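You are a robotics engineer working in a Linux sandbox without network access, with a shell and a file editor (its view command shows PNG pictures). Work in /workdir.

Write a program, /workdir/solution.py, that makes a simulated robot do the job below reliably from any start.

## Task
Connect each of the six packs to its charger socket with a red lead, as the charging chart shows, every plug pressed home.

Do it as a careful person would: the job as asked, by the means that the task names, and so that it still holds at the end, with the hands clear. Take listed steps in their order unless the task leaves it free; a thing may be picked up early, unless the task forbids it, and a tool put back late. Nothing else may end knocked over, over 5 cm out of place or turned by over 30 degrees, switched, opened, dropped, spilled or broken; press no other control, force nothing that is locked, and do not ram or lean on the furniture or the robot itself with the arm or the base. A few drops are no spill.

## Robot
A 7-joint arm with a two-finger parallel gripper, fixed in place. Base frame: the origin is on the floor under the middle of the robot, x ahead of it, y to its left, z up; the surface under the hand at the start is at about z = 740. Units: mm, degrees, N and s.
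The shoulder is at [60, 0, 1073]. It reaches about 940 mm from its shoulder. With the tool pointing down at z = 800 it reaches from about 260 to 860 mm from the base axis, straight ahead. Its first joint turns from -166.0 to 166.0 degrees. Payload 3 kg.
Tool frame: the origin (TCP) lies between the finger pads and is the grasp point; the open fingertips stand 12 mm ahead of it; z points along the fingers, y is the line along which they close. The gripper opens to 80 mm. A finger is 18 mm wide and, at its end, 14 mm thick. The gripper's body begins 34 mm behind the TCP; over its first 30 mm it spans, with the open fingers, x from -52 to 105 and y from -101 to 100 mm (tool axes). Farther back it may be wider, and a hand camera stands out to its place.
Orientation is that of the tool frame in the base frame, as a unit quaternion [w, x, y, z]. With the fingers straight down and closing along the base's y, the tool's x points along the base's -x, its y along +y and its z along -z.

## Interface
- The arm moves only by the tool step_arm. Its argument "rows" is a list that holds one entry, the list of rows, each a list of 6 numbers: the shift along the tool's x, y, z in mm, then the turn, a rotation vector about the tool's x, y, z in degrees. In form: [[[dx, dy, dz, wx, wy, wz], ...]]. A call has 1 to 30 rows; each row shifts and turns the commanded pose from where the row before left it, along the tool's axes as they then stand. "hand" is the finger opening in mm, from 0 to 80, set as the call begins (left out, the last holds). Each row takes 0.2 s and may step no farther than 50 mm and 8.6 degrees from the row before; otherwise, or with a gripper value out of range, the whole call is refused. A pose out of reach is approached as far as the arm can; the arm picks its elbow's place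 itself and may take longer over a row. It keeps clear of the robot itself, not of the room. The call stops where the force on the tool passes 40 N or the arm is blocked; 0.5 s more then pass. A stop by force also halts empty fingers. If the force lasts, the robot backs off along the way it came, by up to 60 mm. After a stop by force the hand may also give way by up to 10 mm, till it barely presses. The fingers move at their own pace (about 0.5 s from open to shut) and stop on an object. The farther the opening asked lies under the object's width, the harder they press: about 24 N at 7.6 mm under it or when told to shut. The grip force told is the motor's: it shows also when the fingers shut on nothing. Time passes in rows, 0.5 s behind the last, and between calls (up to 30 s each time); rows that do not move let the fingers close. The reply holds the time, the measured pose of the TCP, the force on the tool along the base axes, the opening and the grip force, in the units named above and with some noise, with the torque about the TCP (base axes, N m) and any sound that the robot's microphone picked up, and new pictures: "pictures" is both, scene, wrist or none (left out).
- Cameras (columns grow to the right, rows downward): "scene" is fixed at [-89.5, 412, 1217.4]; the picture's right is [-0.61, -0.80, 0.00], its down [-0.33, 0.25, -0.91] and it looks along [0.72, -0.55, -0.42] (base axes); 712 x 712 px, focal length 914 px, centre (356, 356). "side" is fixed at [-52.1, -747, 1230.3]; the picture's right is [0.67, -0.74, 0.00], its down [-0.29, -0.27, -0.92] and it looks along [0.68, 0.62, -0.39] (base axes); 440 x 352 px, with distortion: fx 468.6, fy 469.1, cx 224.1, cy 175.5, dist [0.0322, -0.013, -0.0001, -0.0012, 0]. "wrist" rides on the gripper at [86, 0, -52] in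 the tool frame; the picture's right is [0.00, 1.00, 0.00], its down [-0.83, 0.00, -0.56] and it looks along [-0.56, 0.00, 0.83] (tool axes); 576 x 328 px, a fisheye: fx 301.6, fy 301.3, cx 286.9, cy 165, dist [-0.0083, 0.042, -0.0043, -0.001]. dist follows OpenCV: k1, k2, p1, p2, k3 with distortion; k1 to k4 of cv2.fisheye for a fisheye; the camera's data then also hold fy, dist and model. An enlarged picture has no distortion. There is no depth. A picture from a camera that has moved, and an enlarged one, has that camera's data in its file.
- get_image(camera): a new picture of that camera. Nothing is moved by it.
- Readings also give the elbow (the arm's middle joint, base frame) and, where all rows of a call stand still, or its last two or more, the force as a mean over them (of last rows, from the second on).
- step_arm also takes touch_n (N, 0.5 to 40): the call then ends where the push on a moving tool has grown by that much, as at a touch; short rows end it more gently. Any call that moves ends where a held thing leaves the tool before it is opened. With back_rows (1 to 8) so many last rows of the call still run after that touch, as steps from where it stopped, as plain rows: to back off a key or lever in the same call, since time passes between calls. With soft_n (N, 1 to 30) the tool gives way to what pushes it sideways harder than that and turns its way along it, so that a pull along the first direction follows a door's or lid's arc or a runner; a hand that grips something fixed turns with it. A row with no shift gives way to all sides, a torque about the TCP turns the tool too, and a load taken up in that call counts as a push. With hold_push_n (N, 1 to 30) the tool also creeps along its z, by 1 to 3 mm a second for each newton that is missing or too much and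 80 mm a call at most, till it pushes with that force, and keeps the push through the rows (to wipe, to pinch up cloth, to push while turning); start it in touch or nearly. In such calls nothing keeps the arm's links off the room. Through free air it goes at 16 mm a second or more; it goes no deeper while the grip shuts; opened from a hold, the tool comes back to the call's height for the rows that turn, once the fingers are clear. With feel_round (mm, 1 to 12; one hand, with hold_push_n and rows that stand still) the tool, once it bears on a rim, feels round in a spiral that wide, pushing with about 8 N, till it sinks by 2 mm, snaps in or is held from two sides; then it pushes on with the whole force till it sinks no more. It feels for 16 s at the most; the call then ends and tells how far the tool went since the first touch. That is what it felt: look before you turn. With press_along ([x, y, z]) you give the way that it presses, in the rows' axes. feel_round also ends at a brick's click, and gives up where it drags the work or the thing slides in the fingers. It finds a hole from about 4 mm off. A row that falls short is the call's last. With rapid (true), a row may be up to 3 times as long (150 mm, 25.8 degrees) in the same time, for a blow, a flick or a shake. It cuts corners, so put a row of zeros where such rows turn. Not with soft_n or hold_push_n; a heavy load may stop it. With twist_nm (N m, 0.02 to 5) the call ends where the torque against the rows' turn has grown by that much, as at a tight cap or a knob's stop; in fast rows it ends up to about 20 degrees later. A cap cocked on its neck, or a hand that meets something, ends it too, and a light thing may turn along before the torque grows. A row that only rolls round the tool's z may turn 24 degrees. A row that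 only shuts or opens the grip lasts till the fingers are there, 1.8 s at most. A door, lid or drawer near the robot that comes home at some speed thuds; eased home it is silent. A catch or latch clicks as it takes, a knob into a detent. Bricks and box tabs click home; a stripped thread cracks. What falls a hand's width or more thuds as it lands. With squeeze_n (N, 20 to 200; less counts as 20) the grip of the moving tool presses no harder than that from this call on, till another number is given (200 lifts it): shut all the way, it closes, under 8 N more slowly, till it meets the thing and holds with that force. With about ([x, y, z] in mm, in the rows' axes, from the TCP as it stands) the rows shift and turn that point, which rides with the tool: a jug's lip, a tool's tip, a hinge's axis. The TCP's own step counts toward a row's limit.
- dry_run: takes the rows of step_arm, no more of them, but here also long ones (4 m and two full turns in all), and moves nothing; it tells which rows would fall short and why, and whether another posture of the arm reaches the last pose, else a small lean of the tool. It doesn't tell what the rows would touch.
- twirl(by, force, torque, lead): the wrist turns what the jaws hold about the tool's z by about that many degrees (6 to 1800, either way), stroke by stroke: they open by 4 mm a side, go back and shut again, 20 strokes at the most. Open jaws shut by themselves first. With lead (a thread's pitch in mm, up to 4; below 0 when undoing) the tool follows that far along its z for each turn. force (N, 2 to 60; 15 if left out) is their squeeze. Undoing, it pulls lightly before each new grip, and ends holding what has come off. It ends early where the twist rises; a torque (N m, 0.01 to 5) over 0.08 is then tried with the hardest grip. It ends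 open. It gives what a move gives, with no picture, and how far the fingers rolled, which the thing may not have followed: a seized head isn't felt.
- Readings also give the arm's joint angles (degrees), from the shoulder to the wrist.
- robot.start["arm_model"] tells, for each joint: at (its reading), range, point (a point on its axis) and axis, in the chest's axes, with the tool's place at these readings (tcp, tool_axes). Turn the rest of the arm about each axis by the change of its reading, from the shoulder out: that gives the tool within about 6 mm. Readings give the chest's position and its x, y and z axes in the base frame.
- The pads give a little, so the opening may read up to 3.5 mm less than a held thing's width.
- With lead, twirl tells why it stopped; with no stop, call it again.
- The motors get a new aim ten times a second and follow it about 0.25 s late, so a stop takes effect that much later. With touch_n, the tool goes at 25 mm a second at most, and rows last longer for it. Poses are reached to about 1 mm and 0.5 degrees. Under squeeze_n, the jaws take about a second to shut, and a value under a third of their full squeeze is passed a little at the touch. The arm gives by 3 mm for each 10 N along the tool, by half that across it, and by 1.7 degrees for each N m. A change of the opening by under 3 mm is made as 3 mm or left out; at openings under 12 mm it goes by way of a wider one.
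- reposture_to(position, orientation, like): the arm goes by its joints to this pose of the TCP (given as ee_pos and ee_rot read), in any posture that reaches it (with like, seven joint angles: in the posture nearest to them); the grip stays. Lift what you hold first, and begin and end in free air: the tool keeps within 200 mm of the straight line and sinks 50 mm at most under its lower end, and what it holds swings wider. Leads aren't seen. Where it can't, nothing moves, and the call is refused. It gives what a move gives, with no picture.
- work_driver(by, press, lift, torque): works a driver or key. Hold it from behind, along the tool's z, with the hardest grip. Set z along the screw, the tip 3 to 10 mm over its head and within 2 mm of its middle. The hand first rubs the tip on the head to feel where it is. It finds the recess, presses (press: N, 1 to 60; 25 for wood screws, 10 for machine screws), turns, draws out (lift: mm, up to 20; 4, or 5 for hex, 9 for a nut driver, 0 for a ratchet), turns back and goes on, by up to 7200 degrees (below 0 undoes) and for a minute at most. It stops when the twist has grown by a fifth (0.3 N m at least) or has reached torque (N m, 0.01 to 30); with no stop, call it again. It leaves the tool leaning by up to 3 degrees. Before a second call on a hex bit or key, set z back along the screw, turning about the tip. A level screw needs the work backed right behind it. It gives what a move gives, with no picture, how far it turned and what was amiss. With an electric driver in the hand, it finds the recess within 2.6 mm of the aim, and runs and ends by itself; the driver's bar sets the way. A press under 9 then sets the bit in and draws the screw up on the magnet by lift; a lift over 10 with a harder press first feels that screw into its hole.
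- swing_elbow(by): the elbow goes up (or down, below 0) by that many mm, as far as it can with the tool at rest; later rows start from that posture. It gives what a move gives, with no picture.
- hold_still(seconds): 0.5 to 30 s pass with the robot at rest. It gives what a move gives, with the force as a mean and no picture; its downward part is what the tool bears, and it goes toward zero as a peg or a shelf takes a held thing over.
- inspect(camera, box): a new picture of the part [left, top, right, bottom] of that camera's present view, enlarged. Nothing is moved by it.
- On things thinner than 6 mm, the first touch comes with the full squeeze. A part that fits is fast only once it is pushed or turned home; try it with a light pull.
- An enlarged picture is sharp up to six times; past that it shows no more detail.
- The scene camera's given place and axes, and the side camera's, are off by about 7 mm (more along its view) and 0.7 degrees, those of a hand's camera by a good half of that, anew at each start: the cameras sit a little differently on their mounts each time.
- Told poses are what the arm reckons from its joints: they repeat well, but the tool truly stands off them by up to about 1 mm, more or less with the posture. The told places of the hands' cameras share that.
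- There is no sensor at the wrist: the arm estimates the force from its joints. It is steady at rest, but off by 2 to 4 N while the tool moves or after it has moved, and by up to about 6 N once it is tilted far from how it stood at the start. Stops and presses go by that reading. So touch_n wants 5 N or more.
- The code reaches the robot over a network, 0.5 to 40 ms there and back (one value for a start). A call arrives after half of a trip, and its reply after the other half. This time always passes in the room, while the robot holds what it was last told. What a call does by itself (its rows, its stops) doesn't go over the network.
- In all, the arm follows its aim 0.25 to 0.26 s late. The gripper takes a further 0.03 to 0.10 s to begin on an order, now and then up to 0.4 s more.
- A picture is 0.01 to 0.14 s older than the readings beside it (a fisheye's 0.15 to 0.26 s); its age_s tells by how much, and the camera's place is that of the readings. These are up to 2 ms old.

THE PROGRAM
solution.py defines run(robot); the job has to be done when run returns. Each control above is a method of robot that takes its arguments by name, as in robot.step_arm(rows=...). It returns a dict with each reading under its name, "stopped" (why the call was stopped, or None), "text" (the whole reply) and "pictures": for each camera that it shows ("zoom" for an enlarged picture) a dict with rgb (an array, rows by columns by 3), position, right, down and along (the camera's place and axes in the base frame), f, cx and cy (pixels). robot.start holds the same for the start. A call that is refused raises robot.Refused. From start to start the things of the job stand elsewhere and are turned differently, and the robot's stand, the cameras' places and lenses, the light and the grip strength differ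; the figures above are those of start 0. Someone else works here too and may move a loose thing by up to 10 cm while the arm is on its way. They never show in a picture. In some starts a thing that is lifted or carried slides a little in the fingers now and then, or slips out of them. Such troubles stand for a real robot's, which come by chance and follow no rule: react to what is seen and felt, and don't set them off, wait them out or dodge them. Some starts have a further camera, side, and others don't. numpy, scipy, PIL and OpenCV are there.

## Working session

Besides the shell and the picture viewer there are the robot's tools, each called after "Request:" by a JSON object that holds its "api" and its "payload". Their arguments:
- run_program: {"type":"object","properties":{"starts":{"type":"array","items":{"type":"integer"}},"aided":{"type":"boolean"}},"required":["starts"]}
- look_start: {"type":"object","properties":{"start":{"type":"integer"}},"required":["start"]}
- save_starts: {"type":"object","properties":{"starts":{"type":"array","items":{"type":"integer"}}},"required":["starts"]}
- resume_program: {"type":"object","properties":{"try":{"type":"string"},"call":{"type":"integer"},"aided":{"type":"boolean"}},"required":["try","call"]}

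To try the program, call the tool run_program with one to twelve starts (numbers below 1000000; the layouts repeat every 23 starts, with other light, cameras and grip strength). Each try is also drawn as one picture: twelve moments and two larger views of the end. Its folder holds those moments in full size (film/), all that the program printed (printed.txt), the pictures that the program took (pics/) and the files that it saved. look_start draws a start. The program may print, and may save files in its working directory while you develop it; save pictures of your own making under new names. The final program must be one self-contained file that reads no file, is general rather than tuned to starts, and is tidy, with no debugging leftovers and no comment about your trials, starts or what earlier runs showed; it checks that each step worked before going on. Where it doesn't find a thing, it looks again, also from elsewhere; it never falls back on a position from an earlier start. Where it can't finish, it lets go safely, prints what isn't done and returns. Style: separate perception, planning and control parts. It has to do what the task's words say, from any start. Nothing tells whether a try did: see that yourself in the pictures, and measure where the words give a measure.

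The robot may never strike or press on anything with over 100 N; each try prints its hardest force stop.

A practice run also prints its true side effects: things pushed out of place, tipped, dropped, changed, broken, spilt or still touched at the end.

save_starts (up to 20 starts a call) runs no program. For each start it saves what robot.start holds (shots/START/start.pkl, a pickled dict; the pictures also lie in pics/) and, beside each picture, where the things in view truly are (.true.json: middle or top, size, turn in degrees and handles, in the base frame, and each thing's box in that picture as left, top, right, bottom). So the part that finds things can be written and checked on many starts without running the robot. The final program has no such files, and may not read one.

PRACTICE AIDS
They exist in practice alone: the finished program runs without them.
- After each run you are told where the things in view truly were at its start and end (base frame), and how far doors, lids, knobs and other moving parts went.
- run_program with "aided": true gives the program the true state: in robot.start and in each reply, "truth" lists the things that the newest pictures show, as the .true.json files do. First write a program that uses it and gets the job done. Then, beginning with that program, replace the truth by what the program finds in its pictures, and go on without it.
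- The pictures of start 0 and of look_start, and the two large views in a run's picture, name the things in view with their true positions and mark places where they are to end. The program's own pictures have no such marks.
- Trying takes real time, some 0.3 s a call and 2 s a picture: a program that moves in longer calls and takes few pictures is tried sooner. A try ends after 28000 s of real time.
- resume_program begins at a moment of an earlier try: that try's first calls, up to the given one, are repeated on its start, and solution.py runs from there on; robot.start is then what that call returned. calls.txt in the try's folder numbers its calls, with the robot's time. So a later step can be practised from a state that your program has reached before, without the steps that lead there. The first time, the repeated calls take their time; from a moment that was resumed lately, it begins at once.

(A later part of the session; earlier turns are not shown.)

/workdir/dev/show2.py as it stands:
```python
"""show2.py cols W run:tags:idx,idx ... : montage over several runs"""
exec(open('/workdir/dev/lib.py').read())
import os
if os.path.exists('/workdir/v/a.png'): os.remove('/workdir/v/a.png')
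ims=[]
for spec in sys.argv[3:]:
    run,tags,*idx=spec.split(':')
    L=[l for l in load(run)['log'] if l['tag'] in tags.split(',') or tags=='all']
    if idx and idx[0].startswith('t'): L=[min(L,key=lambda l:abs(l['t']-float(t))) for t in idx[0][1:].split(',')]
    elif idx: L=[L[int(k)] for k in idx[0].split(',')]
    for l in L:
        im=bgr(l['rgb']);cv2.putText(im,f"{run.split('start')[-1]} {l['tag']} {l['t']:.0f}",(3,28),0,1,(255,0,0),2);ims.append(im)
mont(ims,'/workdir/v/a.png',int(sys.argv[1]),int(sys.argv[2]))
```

```bash
cd /workdir; awk '$2>990 && $2<1040' runs/045_start9/calls.txt | tr '\n' ';'; sed 's/  */ /g' runs/045_start9/dbg.txt | awk '{if ($1 ~ /^[0-9]+s$/) t=$1+0} t>=980 && t<=1040'; cat runs/045_start9/printed.txt | cut -c1-300; python3 dev/show2.py 4 380 045_start9:fetch_lead,take_loose_lead,measure_plug:t981,1017,1024,1032 045_start14:fetch_lead:t1158,1225 045_start3:measure_plug:t133,136
```

```text
618 990.6 s step_arm;619 992.0 s step_arm;620 993.3 s step_arm;621 994.0 s step_arm;622 1000.5 s step_arm;623 1003.7 s step_arm;624 1007.9 s step_arm;625 1009.8 s step_arm;626 1011.1 s step_arm;627 1012.5 s step_arm;628 1014.4 s step_arm;629 1017.7 s step_arm;630 1019.7 s reposture_to;631 1021.2 s step_arm;632 1021.2 s inspect;633 1024.7 s step_arm;634 1024.7 s inspect;635 1028.3 s step_arm;636 1028.3 s inspect;637 1031.5 s step_arm;638 1031.6 s inspect;639 1032.0 s get_image;640 1034.1 s step_arm;641 1035.4 s step_arm;642 1036.8 s step_arm;643 1038.3 s step_arm;988s plug [ 22.9 -303.4 5.6] h-179 p-1 r-1 
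994s pick [ 31.5 -303.2 14.1 181. 13.3 0. ] w 16.0 dz0.3 27.4
1032s plug [ 22.9 -301.5 5.5] h-180 p-1 r0 
1038s pick [ 21.3 -301.5 12.6 180.2 1.4 0. ] w 16.2 dz0.2 26.9
END  p1:0.1/0 p2:0.1/1 p3:0.1/1 p4:0.1/2 p5:0.1/1 c1:0.1/6 c2:0.1/4 c3:0.1/3 c5:0.1/1 c6:0.1/1
```

View /workdir/v/a.png

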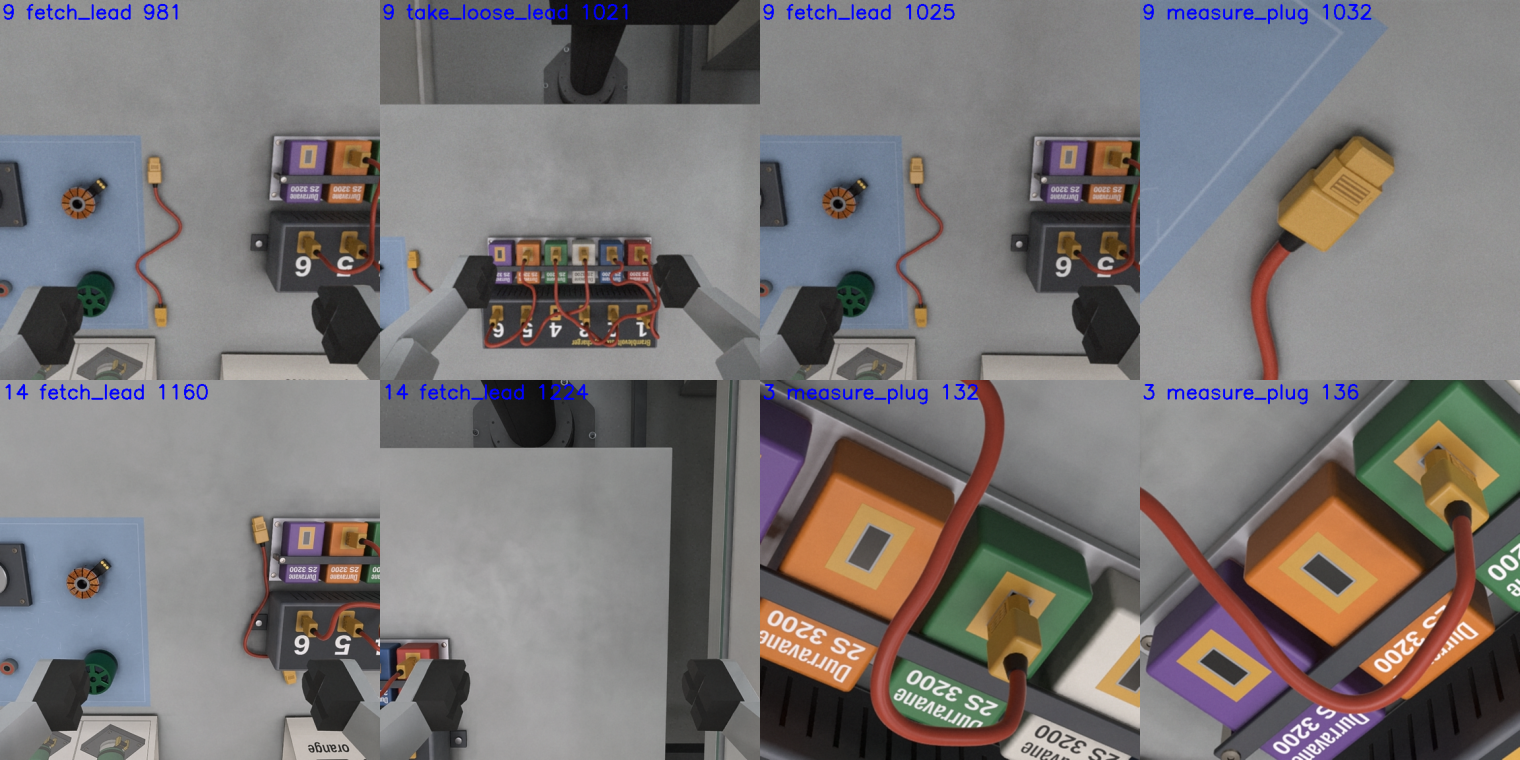

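```bash
cd /workdir; ls; wc -l src/*.py dev/*.py; cat src/a_head.py src/h_arm.py
```

```text
__pycache__
dev
pics
runs
shots
solution.py
src
start0
v
   151 src/a_head.py
    98 src/b_view.py
    98 src/c_station.py
   292 src/d_plugs.py
    50 src/e_chart.py
   100 src/f_cables.py
   285 src/g_plan.py
   124 src/h_arm.py
   263 src/i_skills.py
   132 src/j_job.py
    48 dev/ba0.py
    48 dev/ba1.py
    49 dev/ba2.py
    80 dev/base.py
     9 dev/e.py
    14 dev/front.py
    23 dev/heldcheck.py
    18 dev/holds.py
    95 dev/hook.py
    36 dev/lib.py
    18 dev/mont.py
     1 dev/none.py
    11 dev/show.py
    13 dev/show2.py
     7 dev/t_a.py
   173 dev/t_common.py
    99 dev/t_one.py
    21 dev/t_survey.py
    29 dev/t_two.py
  2385 total
"""Connect six battery packs to their charger sockets, as the charging chart shows.

The plugs lie flat and the sockets face up.  So each plug is gripped across its
width, swivelled upright in the fingers against the front of a pack, measured in
the hand and pressed into its socket.

Lengths are in mm and angles in degrees.  After the survey everything is told in
the station frame: origin on the table under the middle of the row of pack
sockets, x towards the charger, y to the left, z up.  A tool pose is a position,
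a heading (the way the tool's x, and so its camera, points) and a tilt (by which
the fingers point towards the heading).
"""
import itertools
from collections import Counter
from dataclasses import dataclass, replace

import cv2
import numpy as np
from scipy import ndimage
from scipy.optimize import least_squares, linear_sum_assignment
from scipy.spatial.transform import Rotation

# ---------------------------------------------------------------------------
# Shapes of the things and of the hand
# ---------------------------------------------------------------------------

TABLE_GUESS = 740.0
PITCH = 50.0
ROW_GAP = 97.3
PACK_TOP = 33.0
CHARGER_TOP = 51.0
PACK_FRONT = -17.0
CHARGER_BACK = 165.0
SOCKET_RIM = (16.1, 8.8)
# Lowest and highest corners of the packs, their strap, their plate, the charger, its feet and the chart.
STATION_BOXES = [((PACK_FRONT, -146, 0), (57, 146, PACK_TOP)), ((21, -160, 0), (31, 160, 40)),
                 ((-26, -163, 0), (66, 163, 4)), ((76, -153, 0), (CHARGER_BACK, 153, CHARGER_TOP)),
                 ((108, -178, 0), (137, 178, 7)), ((275, -700, 0), (500, 400, 0.5))]
WORK_REACH = (330.0, 520.0)

# A plug's frame has its origin at the tip, x out of the nose and y across the width.
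# Its parts: from x, to x, width, thickness, chamfer of the +y side, radius of the edges.
PLUG_PARTS = ((-9.0, 0.0, 13.6, 6.6, 1.4, 1.0),
              (-19.0, -7.1, 15.7, 7.4, 1.9, 0.0),
              (-32.2, -16.5, 16.8, 9.6, 0.0, 1.2))
PLUG_LENGTH, PLUG_WIDTH, PLUG_THICKNESS = 32.2, 17.0, 10.0
BOOT_END, BOOT_RADIUS = 38.7, 3.9
CABLE_RADIUS = 2.4
CABLE_LENGTH = 215.0
GRIP_BEHIND_TIP = 24.5
HOME_DEPTH = 8.3

CAMERA_AT = np.array([86.0, 0.0, -52.0])
CAMERA_ALONG = np.array([-0.562, 0.0, 0.827])
SHOULDER = np.array([60.0, 0.0, 1073.0])
TRAVEL_HEIGHT = 175.0
LAY_OUT_X = -135.0
STEEPEST_TILT = 46.0
GIVE = 0.35  # mm by which the arm gives for each newton
MOST_TROUBLES = 20
UP = np.array([0.0, 0.0, 1.0])


class Trouble(Exception):
    """A step did not work."""


# ---------------------------------------------------------------------------
# Geometry
# ---------------------------------------------------------------------------

def vec(*values):
    return np.array(values, float)


def unit(v):
    return v / (np.linalg.norm(v, axis=-1, keepdims=True) + 1e-12)


def turn(rotvec):
    return Rotation.from_rotvec(rotvec, degrees=True).as_matrix()


def towards(heading):
    return vec(np.cos(np.radians(heading)), np.sin(np.radians(heading)), 0)


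def heading_of(v):
    return float(np.degrees(np.arctan2(v[1], v[0])))


def nearest_turn(angle, to):
    """The angle, give or take whole turns, that lies nearest to another."""
    return angle + 360 * round((to - angle) / 360)


def box_distance(points, boxes):
    """How far each point lies from the nearest box; below zero inside it."""
    low, high = np.moveaxis(np.array(boxes, float), 1, 0)
    beyond = np.maximum(low - points[..., None, :], points[..., None, :] - high)
    return (np.linalg.norm(np.maximum(beyond, 0), axis=-1) + np.minimum(beyond.max(-1), 0)).min(-1)


def tool_axes(heading, tilt=0.0, lean=0.0):
    return Rotation.from_euler("ZYX", [heading, -tilt, 180 + lean], degrees=True).as_matrix()


def pose_at(place, heading, tilt=0.0, lean=0.0):
    return vec(*place, heading, tilt, lean)


def raised(pose, by):
    return pose + vec(0, 0, by, 0, 0, 0)


def at_level(pose, z):
    return raised(pose, z - pose[2])


@dataclass
class Frame:
    """A place and three axes (the columns of a matrix)."""
    origin: np.ndarray
    axes: np.ndarray

    def outward(self, points):
        return np.asarray(points, float) @ self.axes.T + self.origin

    def inward(self, points):
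        return (np.asarray(points, float) - self.origin) @ self.axes

    def carry(self, inner):
        return Frame(self.outward(inner.origin), self.axes @ inner.axes)

    def relative(self, outer):
        return Frame(self.inward(outer.origin), self.axes.T @ outer.axes)


def level_frame(x, y, z, heading):
    return Frame(vec(x, y, z), turn([0, 0, heading]))


def tool_frame(pose):
    return Frame(pose[:3], tool_axes(*pose[3:]))


def nominal_sockets():
    """The six pack sockets and the six charger sockets, each row from the left."""
    return np.array([[x, (2.5 - k) * PITCH, z]
                     for x, z in ((0, PACK_TOP), (ROW_GAP, CHARGER_TOP)) for k in range(6)])



# ---------------------------------------------------------------------------
# Control: the arm
# ---------------------------------------------------------------------------

class Arm:
    """Moves the tool through poses (x, y, z, heading, tilt, lean) of the working frame."""

    def __init__(self, robot):
        self.robot = robot
        self.frame = level_frame(0, 0, 0, 0)
        self.mount = np.zeros(6)
        self.gains = None
        self.sounds = []
        self.reply = robot.start
        self.aim = self.tool

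    @property
    def tool(self):
        w, x, y, z = self.reply["ee_rot"]
        return self.frame.relative(Frame(vec(*self.reply["ee_pos"]), Rotation.from_quat([x, y, z, w]).as_matrix()))

    @property
    def pose(self):
        """The commanded pose; its heading counts the turns of the wrist."""
        joints = self.reply["joint angles"]
        wound = 180 + joints[0] + joints[2] - joints[6] - heading_of(self.frame.axes[:, 0])
        heading, dip, roll = Rotation.from_matrix(self.aim.axes).as_euler("ZYX", degrees=True)
        return pose_at(self.aim.origin, nearest_turn(heading, wound), -dip, roll % 360 - 180)

    @property
    def force(self):
        return vec(*self.reply["force"]) @ self.frame.axes

    @property
    def opening(self):
        return self.reply["grip_width"]

    @property
    def holding(self):
        return 2.5 < self.opening < 25 and self.reply["gripper_force"] > 10

    def work_in(self, frame):
        """Make a frame, told in the present working frame, the working frame."""
        self.aim = frame.relative(self.aim)
        self.frame = self.frame.carry(frame)

    def _send(self, rows, end, **options):
        self.reply = self.robot.step_arm(rows=[rows], **options)
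        self.sounds += str(self.reply.get("heard") or "").replace(",", " ").split()
        stopped = self.reply["stopped"] or ("out of reach" if "out of reach" in self.reply["text"] else None)
        self.aim = self.tool if stopped else end
        return stopped

    def _rows(self, poses, step, swing):
        """The rows that lead through the poses in straight lines, and where each of them ends."""
        rows, aims, here = [], [self.aim], self.pose
        for pose in poses:
            change = pose - here
            count = int(max(np.linalg.norm(change[:3]) / step, abs(change[3:]).sum() / swing)) + 1
            for part in np.arange(1, count + 1) / count:
                wanted = aims[-1].relative(tool_frame(here + part * change))
                # The robot takes rows to a tenth; what is rounded off is made up in the next row.
                row = np.round([*wanted.origin, *Rotation.from_matrix(wanted.axes).as_rotvec(degrees=True)], 1)
                rows.append(row.tolist())
                aims.append(aims[-1].carry(Frame(row[:3], turn(row[3:]))))
            here = pose
        return rows, aims[1:]

    def can(self, *poses):
        """Whether the arm, from its present posture, can go through these few poses."""
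        return "fall short" not in self.robot.dry_run(rows=[self._rows(poses, 200, 30)[0]])["text"]

    def move(self, *poses, step=40.0, swing=8.0, settle=0, **options):
        """Go through the poses.  Returns why it stopped short, or None."""
        rows, aims = self._rows(poses, step, swing)
        rows += [[0.0] * 6] * settle
        aims += aims[-1:] * settle
        for first in range(0, len(rows), 30):
            stopped = self._send(rows[first:first + 30], aims[:first + 30][-1], **options)
            if stopped:
                return stopped
        return None

    def go(self, *poses, **options):
        """Go through the poses in free air, and make sure of getting there."""
        stopped = self.move(*poses, **options)
        if stopped:
            raise Trouble(f"the arm was stopped on its way ({stopped})")

    def stay(self, rows=1, **options):
        return self._send([[0.0] * 6] * rows, self.aim, **options)

    def unwind(self):
        """In free air, bring the elbow back into the arm's plane if it has wandered off sideways."""
        joints = self.reply["joint angles"]
        if abs(joints[2]) > 25:
            bearing = heading_of(self.reply["ee_pos"])
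            wrist = 180 + bearing - self.pose[3] - heading_of(self.frame.axes[:, 0])
            like = [bearing, -15.0, 0.0, joints[3], 0.0, 55.0, float(wrist)]
            try:
                self.reply = self.robot.reposture_to(position=self.reply["ee_pos"], orientation=self.reply["ee_rot"], like=like)
            except self.robot.Refused:
                return
            self.aim = self.tool

    def look(self, size, at=(288, 164)):
        """An enlarged picture of a square of the hand camera's view."""
        half = size // 2
        box = [max(at[0] - half, 0), max(at[1] - half, 0), min(at[0] + half, 576), min(at[1] + half, 328)]
        picture = self.robot.inspect(camera="wrist", box=box)["pictures"]["zoom"]
        if self.gains is None:
            self.gains = white_balance(picture["rgb"])
        axes = Rotation.from_matrix(np.array([picture[key] for key in ("right", "down", "along")]).T).as_matrix()
        told = self.tool.relative(self.frame.relative(Frame(vec(*picture["position"]), axes)))
        return View(picture["rgb"].astype(np.float32) * self.gains, self.tool, told,
                    picture["f"], vec(picture["cx"], picture["cy"]), self.mount)

    def travel(self, goal, **options):
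        """Go to a pose over the top of the leads."""
        here = self.pose
        way = [at_level(pose, TRAVEL_HEIGHT) for pose in (here, goal) if pose[2] < TRAVEL_HEIGHT]
        self.go(*way, goal, **options)
```

```bash
cd /workdir; cat src/i_skills.py
```

```text
# ---------------------------------------------------------------------------
# Control: looking
# ---------------------------------------------------------------------------

def look_at(arm, site, target, distance, size, heading=180.0, tilt=30.0):
    """A view of a place, from as near to the wanted pose as the arm reaches."""
    heading = np.clip(heading, *np.add(site.headings(target), (12, -12)))
    poses = (viewpoint(target, distance * nearer, heading + swerve, tilt - less)
             for nearer in (1, 0.9) for swerve in (0, -25, 25) for less in (0, 10, 20, 30, 40))
    pose = next((pose for pose in poses if site.reaches(pose)), None)
    if pose is None:
        raise Trouble("a place that has to be looked at is out of reach")
    arm.travel(pose, settle=3, hand=80)
    view = arm.look(size)
    black_out(view, site.yellow_parts())
    return view


def rest(arm):
    """Take the empty hand up in front of the packs, with the arm in its plain posture."""
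    arm.move(at_level(arm.pose, max(arm.pose[2], TRAVEL_HEIGHT)), pose_at((-85, 0.5 * arm.pose[1], 310), 180, 25))
    arm.unwind()


def find_site(arm):
    """Look round till the station is found, and measure it."""
    scene = arm.robot.start["pictures"]["scene"]
    watched = scene["position"] + scene["along"] * (TABLE_GUESS - scene["position"][2]) / scene["along"][2]
    for swerve, away in itertools.product((0, 25, -25, 50, -50), (560, 480)):
        bearing = heading_of(watched) + swerve
        arm.move(viewpoint(towards(bearing) * away + UP * TABLE_GUESS, 410, 180 + bearing, 34), settle=2, hand=80)
        station = find_station(arm.look(440), TABLE_GUESS)
        if station is not None:
            arm.work_in(station)
            return measure_site(arm)
    raise Trouble("the charger and the packs are not to be seen")


def measure_site(arm):
    """Measure the sockets, and with them the camera's mount, from all round."""
    for shift in (0, 25, -25):
        views = []
        for y, distance, heading, tilt in ((0, 320, 180, 34), (0, 280, 95, 34), (0, 240, 95, 0),
                                           (0, 280, 270, 40), (60, 190, 270, 0), (-70, 190, 270, 0)):
            arm.move(viewpoint(vec(ROW_GAP / 2, y + shift, 40), distance, heading, tilt), settle=3)
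            views.append(arm.look(280))
        found = calibrate(views, level_frame(0, 0, 0, 0))
        if found is not None:
            arm.mount, station, sockets = found
            arm.work_in(station)
            return Site(arm.frame, sockets)
    raise Trouble("the sockets could not be measured")


def read_chart(arm, site):
    """For each pack the socket that the chart gives it."""
    for y, z in ((0, 300), (70, 330), (-70, 330), (0, 360)):
        packs = pack_colours(look_at(arm, site, vec(0, y / 2, PACK_TOP), z + 20, 328))
        arm.travel(pose_at((90, y, z), 180, -14), settle=3)
        swatches = chart_colours(arm.look(440))
        numbers = None if swatches is None else match_colours(packs, swatches)
        if numbers is not None:
            return [6 + number for number in numbers]
    raise Trouble("the chart could not be read")


def measure_plug(arm, site, rough):
    """A plug's frame from two close views, given roughly where it is."""
    middle = middle_of(rough)
    heading = np.clip(nearest_turn(heading_of(rough.axes[:, 0]), 225), *np.add(site.headings(middle), (50, -50)))
    outlines = []
    for swerve in sorted((-38, 38), key=lambda swerve: abs(heading + swerve - arm.pose[3])):
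        outline = outline_at(look_at(arm, site, middle, 275, 110, heading + swerve, 0), middle, 26)
        if outline is None:
            raise Trouble("a plug is no longer where it was seen")
        outlines.append(outline)
    plug, miss = fit_anyhow(outlines, meeting_point(outlines))
    if miss > 1.0 or not -3 < lowest_point(plug) < 130:
        raise Trouble("a plug is not seen clearly")
    return plug


def measure_held(arm, reach):
    """The plug in the hand, in the tool's frame, given about how far it reaches beyond the TCP."""
    for _ in range(2):
        arm.stay(2)
        if arm.opening < PLUG_THICKNESS - 3.5:
            raise Trouble("the plug has slipped out of the fingers")
        held = fit_held(arm.look(138, at=(287, 259)), reach if arm.opening < PLUG_WIDTH - 4 else None)
        if held is not None:
            return held
        arm.go(arm.pose + vec(-20, 0, 10, 0, 0, 0))
    raise Trouble("the plug in the hand is not seen clearly")


# ---------------------------------------------------------------------------
# Control: handling
# ---------------------------------------------------------------------------

def pick(arm, site, grasp):
    """Lower the open fingers round a thing and shut them on it."""
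    site.tried.append(grasp.pose)
    back = pose_at(UP - min(np.tan(np.radians(grasp.pose[4])), 0) * towards(grasp.pose[3]), 0)
    arm.travel(grasp.pose + 60 * back, hand=grasp.opening)
    arm.go(grasp.pose + 14 * back, step=15)
    arm.move(grasp.pose, step=4, touch_n=7)
    if arm.tool.origin[2] > grasp.pose[2] + 4:
        raise Trouble("the fingers came down on something")
    arm.stay(4, hand=0)
    if not grasp.width - 3.5 < arm.opening < grasp.width + 3:
        raise Trouble("the fingers did not shut on what they were meant to")


def let_go(arm):
    """Open the fingers a little and take the hand straight up."""
    arm.stay(3, hand=min(arm.opening + 16, 80))
    arm.go(raised(arm.pose, 30), step=10)
    arm.go(at_level(arm.pose, max(arm.pose[2], TRAVEL_HEIGHT)), step=20)


def lay_out(arm, heading):
    """Take the held lead to the free part of the table and lay it down along the packs, trailing behind the hand."""
    here = arm.pose
    way = np.sign(towards(heading)[1])
    by_plug = arm.opening > PLUG_THICKNESS - 3
    heading = heading if by_plug else here[3]
    arm.go(at_level(here, max(here[2], 90)), pose_at((LAY_OUT_X, here[1], max(here[2], 190)), here[3]),
           pose_at((LAY_OUT_X, here[1] * 0.7, 270), heading), pose_at((LAY_OUT_X, -120 * way, 270), heading),
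           step=22, settle=2)
    set_down(arm, pose_at((LAY_OUT_X, (110 if by_plug else 80) * way, 0), heading, *here[4:]))


def set_down(arm, pose):
    """Put what the hand holds on the table, at the place and with the angles of a pose."""
    down = at_level(pose, fingertip_drop(tool_frame(pose).axes, arm.opening) + 1)
    arm.go(at_level(down, 42), step=18)
    arm.move(down, step=4, touch_n=7)
    let_go(arm)


def rake(arm, start, end):
    """Bring the shut fingers down beside the station and sweep a cable away from it."""
    arm.travel(at_level(end, 130), hand=0)
    arm.go(at_level(0.8 * start + 0.2 * end, 70), raised(start, 14), step=12)
    arm.move(start, step=4, touch_n=7)
    arm.go(raised(end, arm.pose[2] - start[2]), step=8)
    arm.go(at_level(end, 130), step=20)


def stand_up(arm, reach, spot, heading):
    """Swivel the plug in the hand upright in the fingers, with its tip on a spot of the table."""
    lookout = pose_at((*spot[:2], 60), heading, 15)
    arm.go(at_level(arm.pose, max(arm.pose[2], 50)), lookout, step=15, swing=5)
    held, load = measure_held(arm, reach), 12.0
    for attempt in range(7):
        if (dip_of(held) > 85 and attempt > 0) or held.origin[2] < 20:
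            break
        path = swivel_path(held, spot, heading, load)
        arm.go(raised(path[0], 14), step=15)
        arm.move(*path, step=3, swing=5, settle=1)
        reach = arm.tool.origin[2]
        arm.go(raised(path[-1], 15), lookout, step=15)
        before, held = held, measure_held(arm, reach)
        if dip_of(held) - dip_of(before) < 0.5 * (90 - dip_of(before)):
            load = min(load + 3.5, 26)
    if not stands_upright(held):
        raise Trouble("the plug would not stand upright in the fingers")
    return held


def push_down(arm, force, unloaded):
    """Lower the tool till it bears so much more than unloaded.  Returns the height it has then."""
    for _ in range(10):
        missing = force + unloaded - arm.force[2]
        if missing < 1.5 or arm.move(raised(arm.pose, -np.clip(missing * GIVE, 1, 4)), step=2):
            break
    return arm.tool.origin[2]


def press_home(arm, mouth):
    """From above a socket, find its hole with the held plug and press the plug in till it snaps."""
    for dx, dy in ((0, 0), (0, 2.2), (0, -2.2), (1.8, 0), (-1.8, 0)):
        aim = mouth + vec(dx, dy, 0, 0, 0, 0)
        arm.go(raised(aim, 20), step=12)
        arm.go(raised(aim, 3), step=5, settle=1)
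        unloaded = arm.force[2]
        arm.sounds.clear()
        arm.move(raised(aim, -3), step=2)
        touch = arm.tool.origin[2]
        arm.move(*stirring(aim))
        sunk = touch - push_down(arm, 17, unloaded)
        print('   peck', dx, dy, f"touch {touch - mouth[2]:.1f} sunk {sunk:.1f}", arm.tool.origin - aim[:3], arm.sounds)
        for force in (21, 26) if sunk > 2 or "snap" in arm.sounds else ():
            push_down(arm, force, unloaded)
            if "snap" in arm.sounds:
                arm.move(at_level(arm.pose, arm.tool.origin[2] - 1), step=4)
                return
        arm.move(raised(aim, 10), step=4)
    raise Trouble("a plug would not go into its socket")


def measure_again(arm, held):
    """The plug in the hand once more.  A change counts when it is also seen against another background."""
    for _ in range(3):
        before, held = held, measure_held(arm, reach_of(held))
        if abs(dip_of(held) - dip_of(before)) < 4 and np.linalg.norm(held.origin - before.origin) < 2.2:
            break
        arm.go(arm.pose + vec(-14, 0, 0, 0, 0, 0))
    if not stands_upright(held):
        raise Trouble("the plug has shifted in the fingers")
    return held


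def plug_into_pack(arm, site, held, pack, heading):
    """Let the lead hang, trail it up to a pack from the front and press the held plug in."""
    socket, behind = site.sockets[pack], -towards(heading)[1]
    arm.go(at_level(arm.pose, 120), pose_at((-155, socket[1] - 20 * behind, 250), heading), step=25, settle=2)
    arm.go(pose_at((-60, socket[1] - 10 * behind, 90), heading), step=15)
    press_home(arm, over_socket(measure_again(arm, held), socket, heading))
    site.note_plugged(pack)
    let_go(arm)


def plug_into_charger(arm, site, held, pack, socket):
    """Carry a lead's free plug round its pack to the charger and press it in, or bring it back."""
    anchor, target = site.sockets[pack], site.sockets[socket]
    behind = 1 if target[1] < anchor[1] else -1
    heading = 180 + 90 * behind if across_width(held) else 360
    lookout = target + ([-35, 0, 0] if across_width(held) else [-25, 25 * behind, 0])
    way = [arm.pose] + orbit(anchor, arm.pose, over_socket(held, lookout, heading))
    arm.go(*way, step=12, swing=6)
    try:
        mouth = over_socket(measure_again(arm, held), target, heading)
        arm.go(at_level(mouth, tether_height(anchor, mouth)), step=12)
        press_home(arm, mouth)
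    except Trouble:
        if arm.holding:
            arm.go(at_level(arm.pose, tether_height(anchor, arm.pose)), *way[::-1], step=12, swing=6)
        raise
    site.note_plugged(socket)
    let_go(arm)


def unplug(arm, site, socket):
    """Pull a plug out of its socket and lift its lead clear of the others."""
    grasp = Grasp(pose_at(along_plug(site.plug_in(socket), 29), 180 + 90 * side_of(socket)), PLUG_WIDTH + 12, PLUG_WIDTH)
    pick(arm, site, grasp)
    site.plugged.discard(socket)
    arm.go(raised(grasp.pose, 20), step=4)
    arm.go(at_level(grasp.pose, 270), step=15)


def free_the_hand(arm):
    """Put down in front of the packs whatever the hand holds, and take the hand up."""
    here = arm.pose
    if arm.holding:
        spot = pose_at((np.clip(here[0], -150, -100), np.clip(here[1], -170, 170), 0), here[3])
        arm.move(raised(here, 20), at_level(spot, here[2] + 20), at_level(spot, 55), step=15)
        arm.move(at_level(spot, 14), step=5, touch_n=6)
    arm.stay(3, hand=min(arm.opening + 16, 80))
    arm.move(at_level(arm.pose, max(arm.pose[2], TRAVEL_HEIGHT)), step=12)
```

```bash
cd /workdir; cat src/j_job.py src/g_plan.py
```

```text
# ---------------------------------------------------------------------------
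# The job
# ---------------------------------------------------------------------------

def move_lead(arm, site, view, grasp, heading=270):
    """Lay out a loose lead, by about this grasp.  A plug is first measured closely."""
    if grasp.plug is not None:
        site.tried.append(grasp.pose)
        plug = measure_plug(arm, site, grasp.plug)
        site.tried.pop()
        rough, grasp = grasp, best_grasp(site, carrying_grasps(plug), view)
        if grasp is None:
            site.tried.append(rough.pose)
            return
    pick(arm, site, grasp)
    lay_out(arm, heading)


def fetch_lead(arm, site):
    """Bring a loose lead from beside the station to the free part of the table, or a step nearer to it."""
    side = 1 if sum(side_of(pack) for pack in site.plugged if pack < 6) <= 0 else -1
    for x, y in ((50, 260), (50, -260), (-110, 320), (-110, -320), (170, 200), (170, -200), (60, 400), (60, -400)):
        view = look_at(arm, site, vec(x, y * side, 0), 370, 328)
        grasp = best_hold(site, view, loose_plugs(view), lambda place: True)
        if grasp is not None:
            return move_lead(arm, site, view, grasp)
        sweep = best_rake(site, view)
        if sweep is not None:
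            return rake(arm, *sweep)
    raise Trouble("no loose lead is found")


def take_loose_lead(arm, site):
    """Grip a lead by a plug that points the way the hand will face at the pack.  Returns the grasp and that heading."""
    for _ in range(6):
        rest(arm)
        view = look_at(arm, site, vec(-110, 0, 0), 370, 440)
        plugs = loose_plugs(view)
        plug, heading = best_end(site, view, plugs)
        if plug is not None and lies_ready(plug, heading):
            grasps = steep_grasps(measure_plug(arm, site, plug))
            grasp = best_grasp(site, [grasp for grasp in grasps if grasp.width == PLUG_WIDTH])
            if grasp is not None:
                pick(arm, site, grasp)
                return grasp, heading
        grasp = plug and best_grasp(site, carrying_grasps(plug), view) or best_hold(site, view, plugs, in_front)
        if grasp is None:
            fetch_lead(arm, site)
        else:
            move_lead(arm, site, view, grasp, heading or 270)
    raise Trouble("no lead could be laid out")


def find_free_end(arm, site, pack):
    """The free plug of the lead that is plugged into a pack."""
    anchor, side = site.sockets[pack], side_of(pack)
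    for x, y, heading in ((-70, 50, 0), (-70, 80, -40), (-70, -50, 0), (50, 80, 0), (50, -40, 0), (-50, -30, 40)):
        view = look_at(arm, site, vec(x, anchor[1] + side * y, 20), 340, 328, 180 + side * heading, 20)
        plugs = [plug for plug in loose_plugs(view) if np.linalg.norm(plug.origin - anchor) < 250]
        odds = [cable_between(view, site.plug_in(pack), plug) - 3 * pitch_of(plug) for plug in plugs]
        if np.isfinite(odds).any():
            return measure_plug(arm, site, plugs[int(np.argmin(odds))])
    raise Trouble("the free end of a lead is not to be seen")


def gripped_reach(arm, grasp):
    return reach_of(arm.tool.relative(grasp.plug))


def begin_lead(arm, site, packs):
    """Plug a loose lead into one of these packs."""
    grasp, heading = take_loose_lead(arm, site)
    held = stand_up(arm, gripped_reach(arm, grasp), swivel_spot(site, grasp.pose, heading), heading)
    plug_into_pack(arm, site, held, next_pack(heading, packs), heading)


def finish_lead(arm, site, pack, socket):
    """Plug a lead's free end into the charger or, where it can't be gripped for that, draw it to the front."""
    rest(arm)
    anchor, plug = site.sockets[pack], find_free_end(arm, site, pack)
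    outward = heading_of(plug.axes[:, 0] + 0.5 * unit(plug.origin - anchor))
    steep = best_grasp(site, steep_grasps(plug, outward))
    grasp = steep or best_grasp(site, carrying_grasps(plug))
    if grasp is None:
        raise Trouble("the hand has no room at the free end of a lead")
    pick(arm, site, grasp)
    reach, heading = gripped_reach(arm, grasp), grasp.pose[3]
    spot = swivel_spot(site, grasp.pose, heading)
    if grasp.pose[0] > PACK_FRONT:
        heading = 135 if heading < 180 else 225
        spot = swivel_spot(site, anchor + 155 * towards(heading), heading)
        arm.go(at_level(arm.pose, tether_height(anchor, arm.pose)), *orbit(anchor, arm.pose, pose_at(spot, heading)),
               step=12, swing=6)
    if steep is None:
        arm.go(at_level(arm.pose, max(arm.pose[2], 50)), step=12)
        set_down(arm, pose_at(spot, heading, *grasp.pose[4:]))
    else:
        plug_into_charger(arm, site, stand_up(arm, reach, spot, heading), pack, socket)


def connect_all(arm, site, chart):
    """Join the packs to their sockets.  A lead that can't be finished is taken out and begun anew."""
    attempts = Counter()
    troubles = 0
    while troubles < MOST_TROUBLES:
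        halves = [(pack, socket) for pack, socket in enumerate(chart) if (pack in site.plugged) != (socket in site.plugged)]
        packs = [pack for pack in range(6) if pack not in site.plugged and attempts[pack] < 14]
        try:
            if halves:
                pack, socket = halves[0]
                attempts[pack] += 1
                if socket in site.plugged or attempts[pack] % 7 == 0:
                    unplug(arm, site, pack if pack in site.plugged else socket)
                    lay_out(arm, 270)
                else:
                    finish_lead(arm, site, pack, socket)
            elif packs:
                begin_lead(arm, site, packs)
            else:
                return
        except Trouble as trouble:
            print(f"Not yet: {trouble}.")
            troubles += 1
            free_the_hand(arm)


def run(robot):
    arm = Arm(robot)
    site = find_site(arm)
    connect_all(arm, site, read_chart(arm, site))


# ---------------------------------------------------------------------------
# Planning: where the hand can be
# ---------------------------------------------------------------------------

def box_points(low, high, spacing):
    sides = [np.linspace(a, b, max(2, int((b - a) / spacing) + 1)) for a, b in zip(low, high)]
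    return np.stack(np.meshgrid(*sides), -1).reshape(-1, 3)


HAND_BODY = np.concatenate([box_points(low, high, 10) for low, high in (
    ((-22, -102, -44), (22, 102, -34)), ((-32, -102, -100), (32, 102, -50)),
    ((-52, -20, -95), (-28, 20, -45)), ((73, -16, -70), (100, 16, -42)), ((-45, -45, -160), (45, 45, -100)))])
FINGER = np.concatenate([box_points((-9, 0, -6), (9, 14, 12), 4.5), box_points((-10, 6, -34), (10, 26, -16), 6)])
PAD = box_points((-8.5, 0, -8.5), (8.5, 0, 8.5), 1)


def viewpoint(target, distance, heading, tilt):
    """The pose from which the hand camera looks at a point."""
    return pose_at(target - tool_axes(heading, tilt) @ (CAMERA_AT + distance * CAMERA_ALONG), heading, tilt)


class Site:
    """What is known of the station: its frame, its sockets and which of them hold a plug."""

    def __init__(self, frame, sockets):
        self.frame = frame
        self.sockets = sockets
        self.plugged = set()
        self.tried = []

    def note_plugged(self, socket):
        self.plugged.add(socket)
        self.tried.clear()

    def plug_in(self, socket):
        """The frame of a plug that is home in a socket."""
        return Frame(self.sockets[socket] - HOME_DEPTH * UP, turn([0, 0, 90]) @ turn([0, 90, 0]))

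    def yellow_parts(self):
        """The corners of boxes round the sockets' frames and the plugs in them."""
        frames = [place + box_points((-14, -9, 0), (14, 9, 1), 99) for place in self.sockets]
        return frames + [self.sockets[k] + box_points((-11, -7.5, 0), (11, 7.5, 26), 99) for k in self.plugged]

    def doubt(self, pose):
        """How often a pose like this one has been tried since the last plug went in."""
        return sum(np.exp(-np.sum(((pose - tried) / [20, 20, 20, 25, 40, 25]) ** 2)) for tried in self.tried)

    def headings(self, place):
        """The least and the greatest heading that the wrist allows at a place."""
        bearing = heading_of(self.frame.outward(place)) - heading_of(self.frame.axes[:, 0])
        return bearing + 70, bearing + 380

    def reaches(self, pose):
        tool = self.frame.carry(tool_frame(pose))
        wrist = tool.outward([0, 0, -207]) - 88 * towards(heading_of(tool.origin))
        least, greatest = self.headings(pose[:3])
        return np.linalg.norm(wrist - SHOULDER) < 695 and np.hypot(*tool.origin[:2]) > 285 and least <= pose[3] <= greatest

    def room(self, pose, opening):
        """How far the hand keeps off the station and the plugs in it, and its body off the table."""
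        fingers = [(FINGER + [0, opening / 2, 0]) * [1, side, 1] for side in (-1, 1)]
        points = tool_frame(pose).outward(np.concatenate([HAND_BODY] + fingers))
        plugs = [(self.sockets[k] - [13, 10, 0], self.sockets[k] + [13, 10, 33]) for k in self.plugged]
        return min(box_distance(points, STATION_BOXES + plugs).min(), points[:len(HAND_BODY), 2].min() - 3)


def side_of(socket):
    """1 for the sockets in the left half of a row, -1 for the others."""
    return 1 if socket % 6 < 3 else -1


def heading_for(bend):
    """The heading at which a lead with this first bend falls in front of the packs once it is plugged in."""
    return 270 if bend > 0 else 90


def next_pack(heading, packs):
    """The pack for a lead held at this heading: from the middle outwards, so that its free end falls on no plug."""
    return next(pack for pack in ((2, 1, 0, 5, 4, 3) if heading > 180 else (3, 4, 5, 0, 1, 2)) if pack in packs)


def lies_ready(plug, heading):
    """Whether a plug lies in front of the packs, pointing the way that the hand will face."""
    return in_front(plug.origin) and plug.origin[0] < -70 and plug.axes[:, 0] @ towards(heading) > 0.75


def in_front(place):
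    """Whether a place lies in the free part of the table, between the robot and the packs."""
    return -225 < place[0] < PACK_FRONT - 10 and abs(place[1]) < 215


# ---------------------------------------------------------------------------
# Planning: grasps
# ---------------------------------------------------------------------------

@dataclass
class Grasp:
    pose: np.ndarray
    opening: float
    width: float
    cost: float = 0.0
    plug: Frame = None

    def swept(self):
        """Points just over the table that the fingers stand on or sweep as they shut."""
        strip = box_points((-10, max(self.width / 2 + 3, self.opening / 2 - 3), 0), (10, self.opening / 2 + 15, 0), 2)
        place = tool_frame(self.pose).outward([0, 0, 10])
        return level_frame(*place[:2], 3, self.pose[3]).outward(np.concatenate([strip, strip * [1, -1, 1]]))


def fingertip_drop(axes, opening):
    """How far the lowest corner of the fingers lies under the TCP."""
    return abs(axes[2]) @ [9, opening / 2 + 14, 12]


def plug_grasps(plug, least_dip, gap=6.3, behind_tip=27.0, outward=None):
    """Ways to grip a plug with its nose dipping by at least so much in the hand.

    The hand faces outward, by default the way the nose points, so that the cable leaves it at the back."""
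    nose, spot = plug.axes[:, 0], along_plug(plug, behind_tip)
    outward = heading_of(nose) if outward is None else outward
    grasps = []
    for swerve, lean in itertools.product(range(-48, 49, 6), (0, -12, 12, -22, 22)):
        heading = nearest_turn(outward + swerve, 225)
        pitch = np.degrees(np.arctan2(-nose[2], nose @ towards(heading)))
        tilt = np.clip(np.clip(pitch, least_dip, 65) - pitch, -25, STEEPEST_TILT)
        axes = tool_axes(heading, tilt, lean)
        for face, width, most_askew in ((1, PLUG_WIDTH, 18), (2, PLUG_THICKNESS, 30)):
            askew = np.degrees(np.arccos(min(1, abs(axes[:, 1] @ plug.axes[:, face]))))
            if askew > most_askew or pitch + tilt < least_dip - 8:
                continue
            opening = np.ptp(plug.outward(PLUG_CORNERS[1:]) @ axes[:, 1]) + 2 * (gap + PLUG_PARTS[2][5])
            place = spot - axes @ ([-5, 0, 7.5] if least_dip > 30 else [1, 0, 4])
            lift = max(0, fingertip_drop(axes, opening) + 0.4 - place[2])
            place = place + lift * (UP + 0.25 * towards(heading) - axes[2, 1] * axes[:, 1] * [1, 1, 0])
            if (spot - place) @ axes[:, 2] < 11 + abs(lean) / 4:
                cost = askew / most_askew + abs(swerve) / 60 + (lean / 24) ** 2 + lift / 20 + 0.3 * (face - 1)
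                grasps.append(Grasp(pose_at(place, heading, tilt, lean), opening, width, cost, plug))
    return grasps


def cable_grasps(place, heading):
    """Ways to pinch a cable that runs through a point along a heading."""
    grasps = []
    for swerve, back, tilt in itertools.product((0, -15, 15, -30, 30), (0, 180), (0, 20)):
        way = nearest_turn(heading + swerve + back, 225)
        z = fingertip_drop(tool_axes(way, tilt), 0) + 0.4
        grasps.append(Grasp(pose_at([*place[:2], z], way, tilt), 17 + 0.28 * abs(swerve), 2 * CABLE_RADIUS,
                            (abs(swerve) + tilt) / 30))
    return grasps


def dearer(grasps, by):
    return [replace(grasp, cost=grasp.cost + by) for grasp in grasps]


def steep_grasps(plug, outward=None):
    """Ways to grip a plug after which it can be stood upright in the fingers."""
    ways = [(0.6, 48, 6.3), (1.6, 48, 2.5)] + ([(0.0, 56, 6.3)] if pitch_of(plug) > 18 else [])
    return [grasp for cost, *way in ways for grasp in dearer(plug_grasps(plug, *way, outward=outward), cost)]


def carrying_grasps(plug):
    """Ways to grip a plug just to carry its lead."""
    ways = ((0.0, 12, 6.3, 27), (0.5, 0, 1.7, 27), (0.8, 0, 1.7, 17), (0.8, 0, 1.7, 34))
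    return [grasp for cost, *way in ways for grasp in dearer(plug_grasps(plug, *way), cost)]


def best_grasp(site, grasps, view=None):
    """The best of these grasps that the arm reaches, with room for the hand and, in a view, for the fingers."""
    for grasp in sorted(grasps, key=lambda grasp: grasp.cost + 2.5 * site.doubt(grasp.pose)):
        if (site.reaches(grasp.pose) and site.reaches(raised(grasp.pose, 120))
                and (view is None or clutter(view, grasp.swept()) < 0.025)
                and site.room(grasp.pose, grasp.opening) > 1.5):
            return grasp
    return None


def best_hold(site, view, plugs, allowed):
    """The best way to take a loose lead at an allowed place; leads near the station come first."""
    choices = [carrying_grasps(plug) for plug in plugs]
    choices += [dearer(cable_grasps(*stretch), 4.0) for stretch in cable_stretches(view)]
    return best_grasp(site, [replace(grasp, cost=grasp.cost + max(abs(grasp.pose[1]), 170) / 20 + grasp.pose[0] / 100)
                             for grasps in choices for grasp in grasps if allowed(grasp.pose)], view)


def best_end(site, view, plugs):
    """The plug of a laid-out lead to begin with, and the heading for it; None if no lead is laid out."""
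    def worth(plug, bend):
        off_line = np.hypot(plug.origin[0] - LAY_OUT_X, max(abs(plug.origin[1]) - 130, 0))
        tries = sum(np.linalg.norm(pose[:3] - middle_of(plug)) < 25 for pose in site.tried)
        ready = abs(bend) > 10 and lies_ready(plug, heading_for(bend))
        return min(abs(bend), 22 + abs(bend) / 20) + 14 * ready - off_line / 6 - 6 * tries

    ends = [(plug, bend_of(view, plug)) for plug in plugs if in_front(plug.origin) and plug.origin[0] < -70]
    return max(((plug, heading_for(bend), worth(plug, bend)) for plug, bend in ends),
               key=lambda end: end[2], default=(None, None))[:2]


def best_rake(site, view):
    """Poses between which the shut fingers sweep a cable away from the side of the station, or None."""
    best, most = None, -np.inf
    for place, along in cable_stretches(view):
        side, across = np.sign(place[1]), towards(along + 90)
        if abs(across[1]) < 0.6 or box_distance(place, STATION_BOXES[:5]) > 70:
            continue
        inward = -side * np.sign(across[1]) * across
        for swerve, tilt in itertools.product((0, -20, 20, -40, 40), (32, 16)):
            heading = 180 + 90 * side + swerve
            edge = place * [1, 1, 0] + inward * (6 + 14 * abs(towards(heading) @ towards(along))) + 0.6 * UP
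            start = pose_at(edge - tool_axes(heading, tilt) @ [-9, 0, 12], heading, tilt)
            end = start + vec(-20, 70 * side, 0.3, 0, 0, 0)
            if all(site.reaches(pose) for pose in (start, end, at_level(end, 130))):
                room = site.room(start, 0)
                worth = min(room, 8) - abs(swerve) / 20 + 4 * abs(across[1])
                if room > 1.5 and worth > most:
                    best, most = (start, end), worth
    return best


# ---------------------------------------------------------------------------
# Planning: paths with a plug in the hand
# ---------------------------------------------------------------------------

def swivel_path(held, spot, heading, load):
    """Poses that stand a held plug's tip on a spot of the table and turn the hand upright over it."""
    count = int((93 - dip_of(held)) / 4) + 2
    step = turn([0, (dip_of(held) - 93) / count, 0])
    path = []
    for _ in range(count + 1):
        tilt = max(-30, dip_of(held) - 90)
        axes = tool_axes(heading, tilt)
        under = -(held.outward(PLUG_CORNERS[0]) @ axes[2]).min() + 1
        path.append(pose_at([*(spot[:2] - (axes @ held.origin)[:2]), under - load * GIVE], heading, tilt))
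        pad = held.inward(PAD)
        touching = (abs(pad + [GRIP_BEHIND_TIP, 0, 0]) < [8, 8.9, 5.3]).all(1)
        pivot = PAD[touching].mean(0) if touching.any() else vec(-5, 0, 5)
        held = Frame(pivot + step @ (held.origin - pivot), step @ held.axes)
    return path


def swivel_spot(site, place, heading):
    """A free spot of the table, near a place, at which the hand has room to swivel a plug."""
    spot = vec(np.clip(place[0], -160, -110), np.clip(place[1], -150, 150), 0)
    if any(site.room(pose_at((*spot[:2], 40), heading, tilt), PLUG_WIDTH) < 12 for tilt in (-30, 0)):
        spot[0] = min(spot[0], LAY_OUT_X)
    return spot


def stands_upright(held):
    return abs(dip_of(held) - 90) < 12 and held.origin[2] > 22


def over_socket(held, socket, heading):
    """The pose that stands a held plug upright with its tip in the mouth of a socket."""
    tilt = dip_of(held) - 90
    return pose_at(socket - tool_axes(heading, tilt) @ held.origin, heading, tilt)


def stirring(mouth):
    """Poses that stir a plug in a socket's mouth under a growing load, so that it finds the hole."""
    return [mouth + vec(-0.7 - 2.6 * np.sin(angle), 1.6 * np.cos(angle), -3.5 - angle / 4.2, 0, 0, 0)
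            for angle in np.linspace(0, 6 * np.pi, 25)] + [mouth + vec(-1, 0, -8, 0, 0, 0)]


def tether_height(anchor, place):
    """How high the TCP may carry a plug whose lead is plugged in at the anchor."""
    apart = np.linalg.norm(place[:2] - anchor[:2])
    return min(anchor[2] + 20 + np.sqrt(max(138 ** 2 - max(apart - 15, 0) ** 2, 40 ** 2)), 170)


def orbit(anchor, start, goal):
    """Poses that take the free plug round the plugged one, the hand turning along with the lead."""
    ends = [pose[:3] - anchor for pose in (start, goal)]
    first, last = (nearest_turn(heading_of(end), pose[3]) for end, pose in zip(ends, (start, goal)))
    radii = [np.linalg.norm(end[:2]) for end in ends]
    path = []
    for part in np.linspace(0, 1, 13)[1:]:
        azimuth = first + (last - first) * np.interp(part, [0, 0.2, 0.8, 1], [0, 0.08, 0.95, 1])
        place = anchor + towards(azimuth) * np.interp(part, [0, 0.25, 0.7, 1], [radii[0], 55, 55, radii[1]])
        angles = start[3:] + (goal[3:] - start[3:]) * min(1, part / 0.75)
        path.append(vec(*place[:2], tether_height(anchor, place), *angles))
    return path
```

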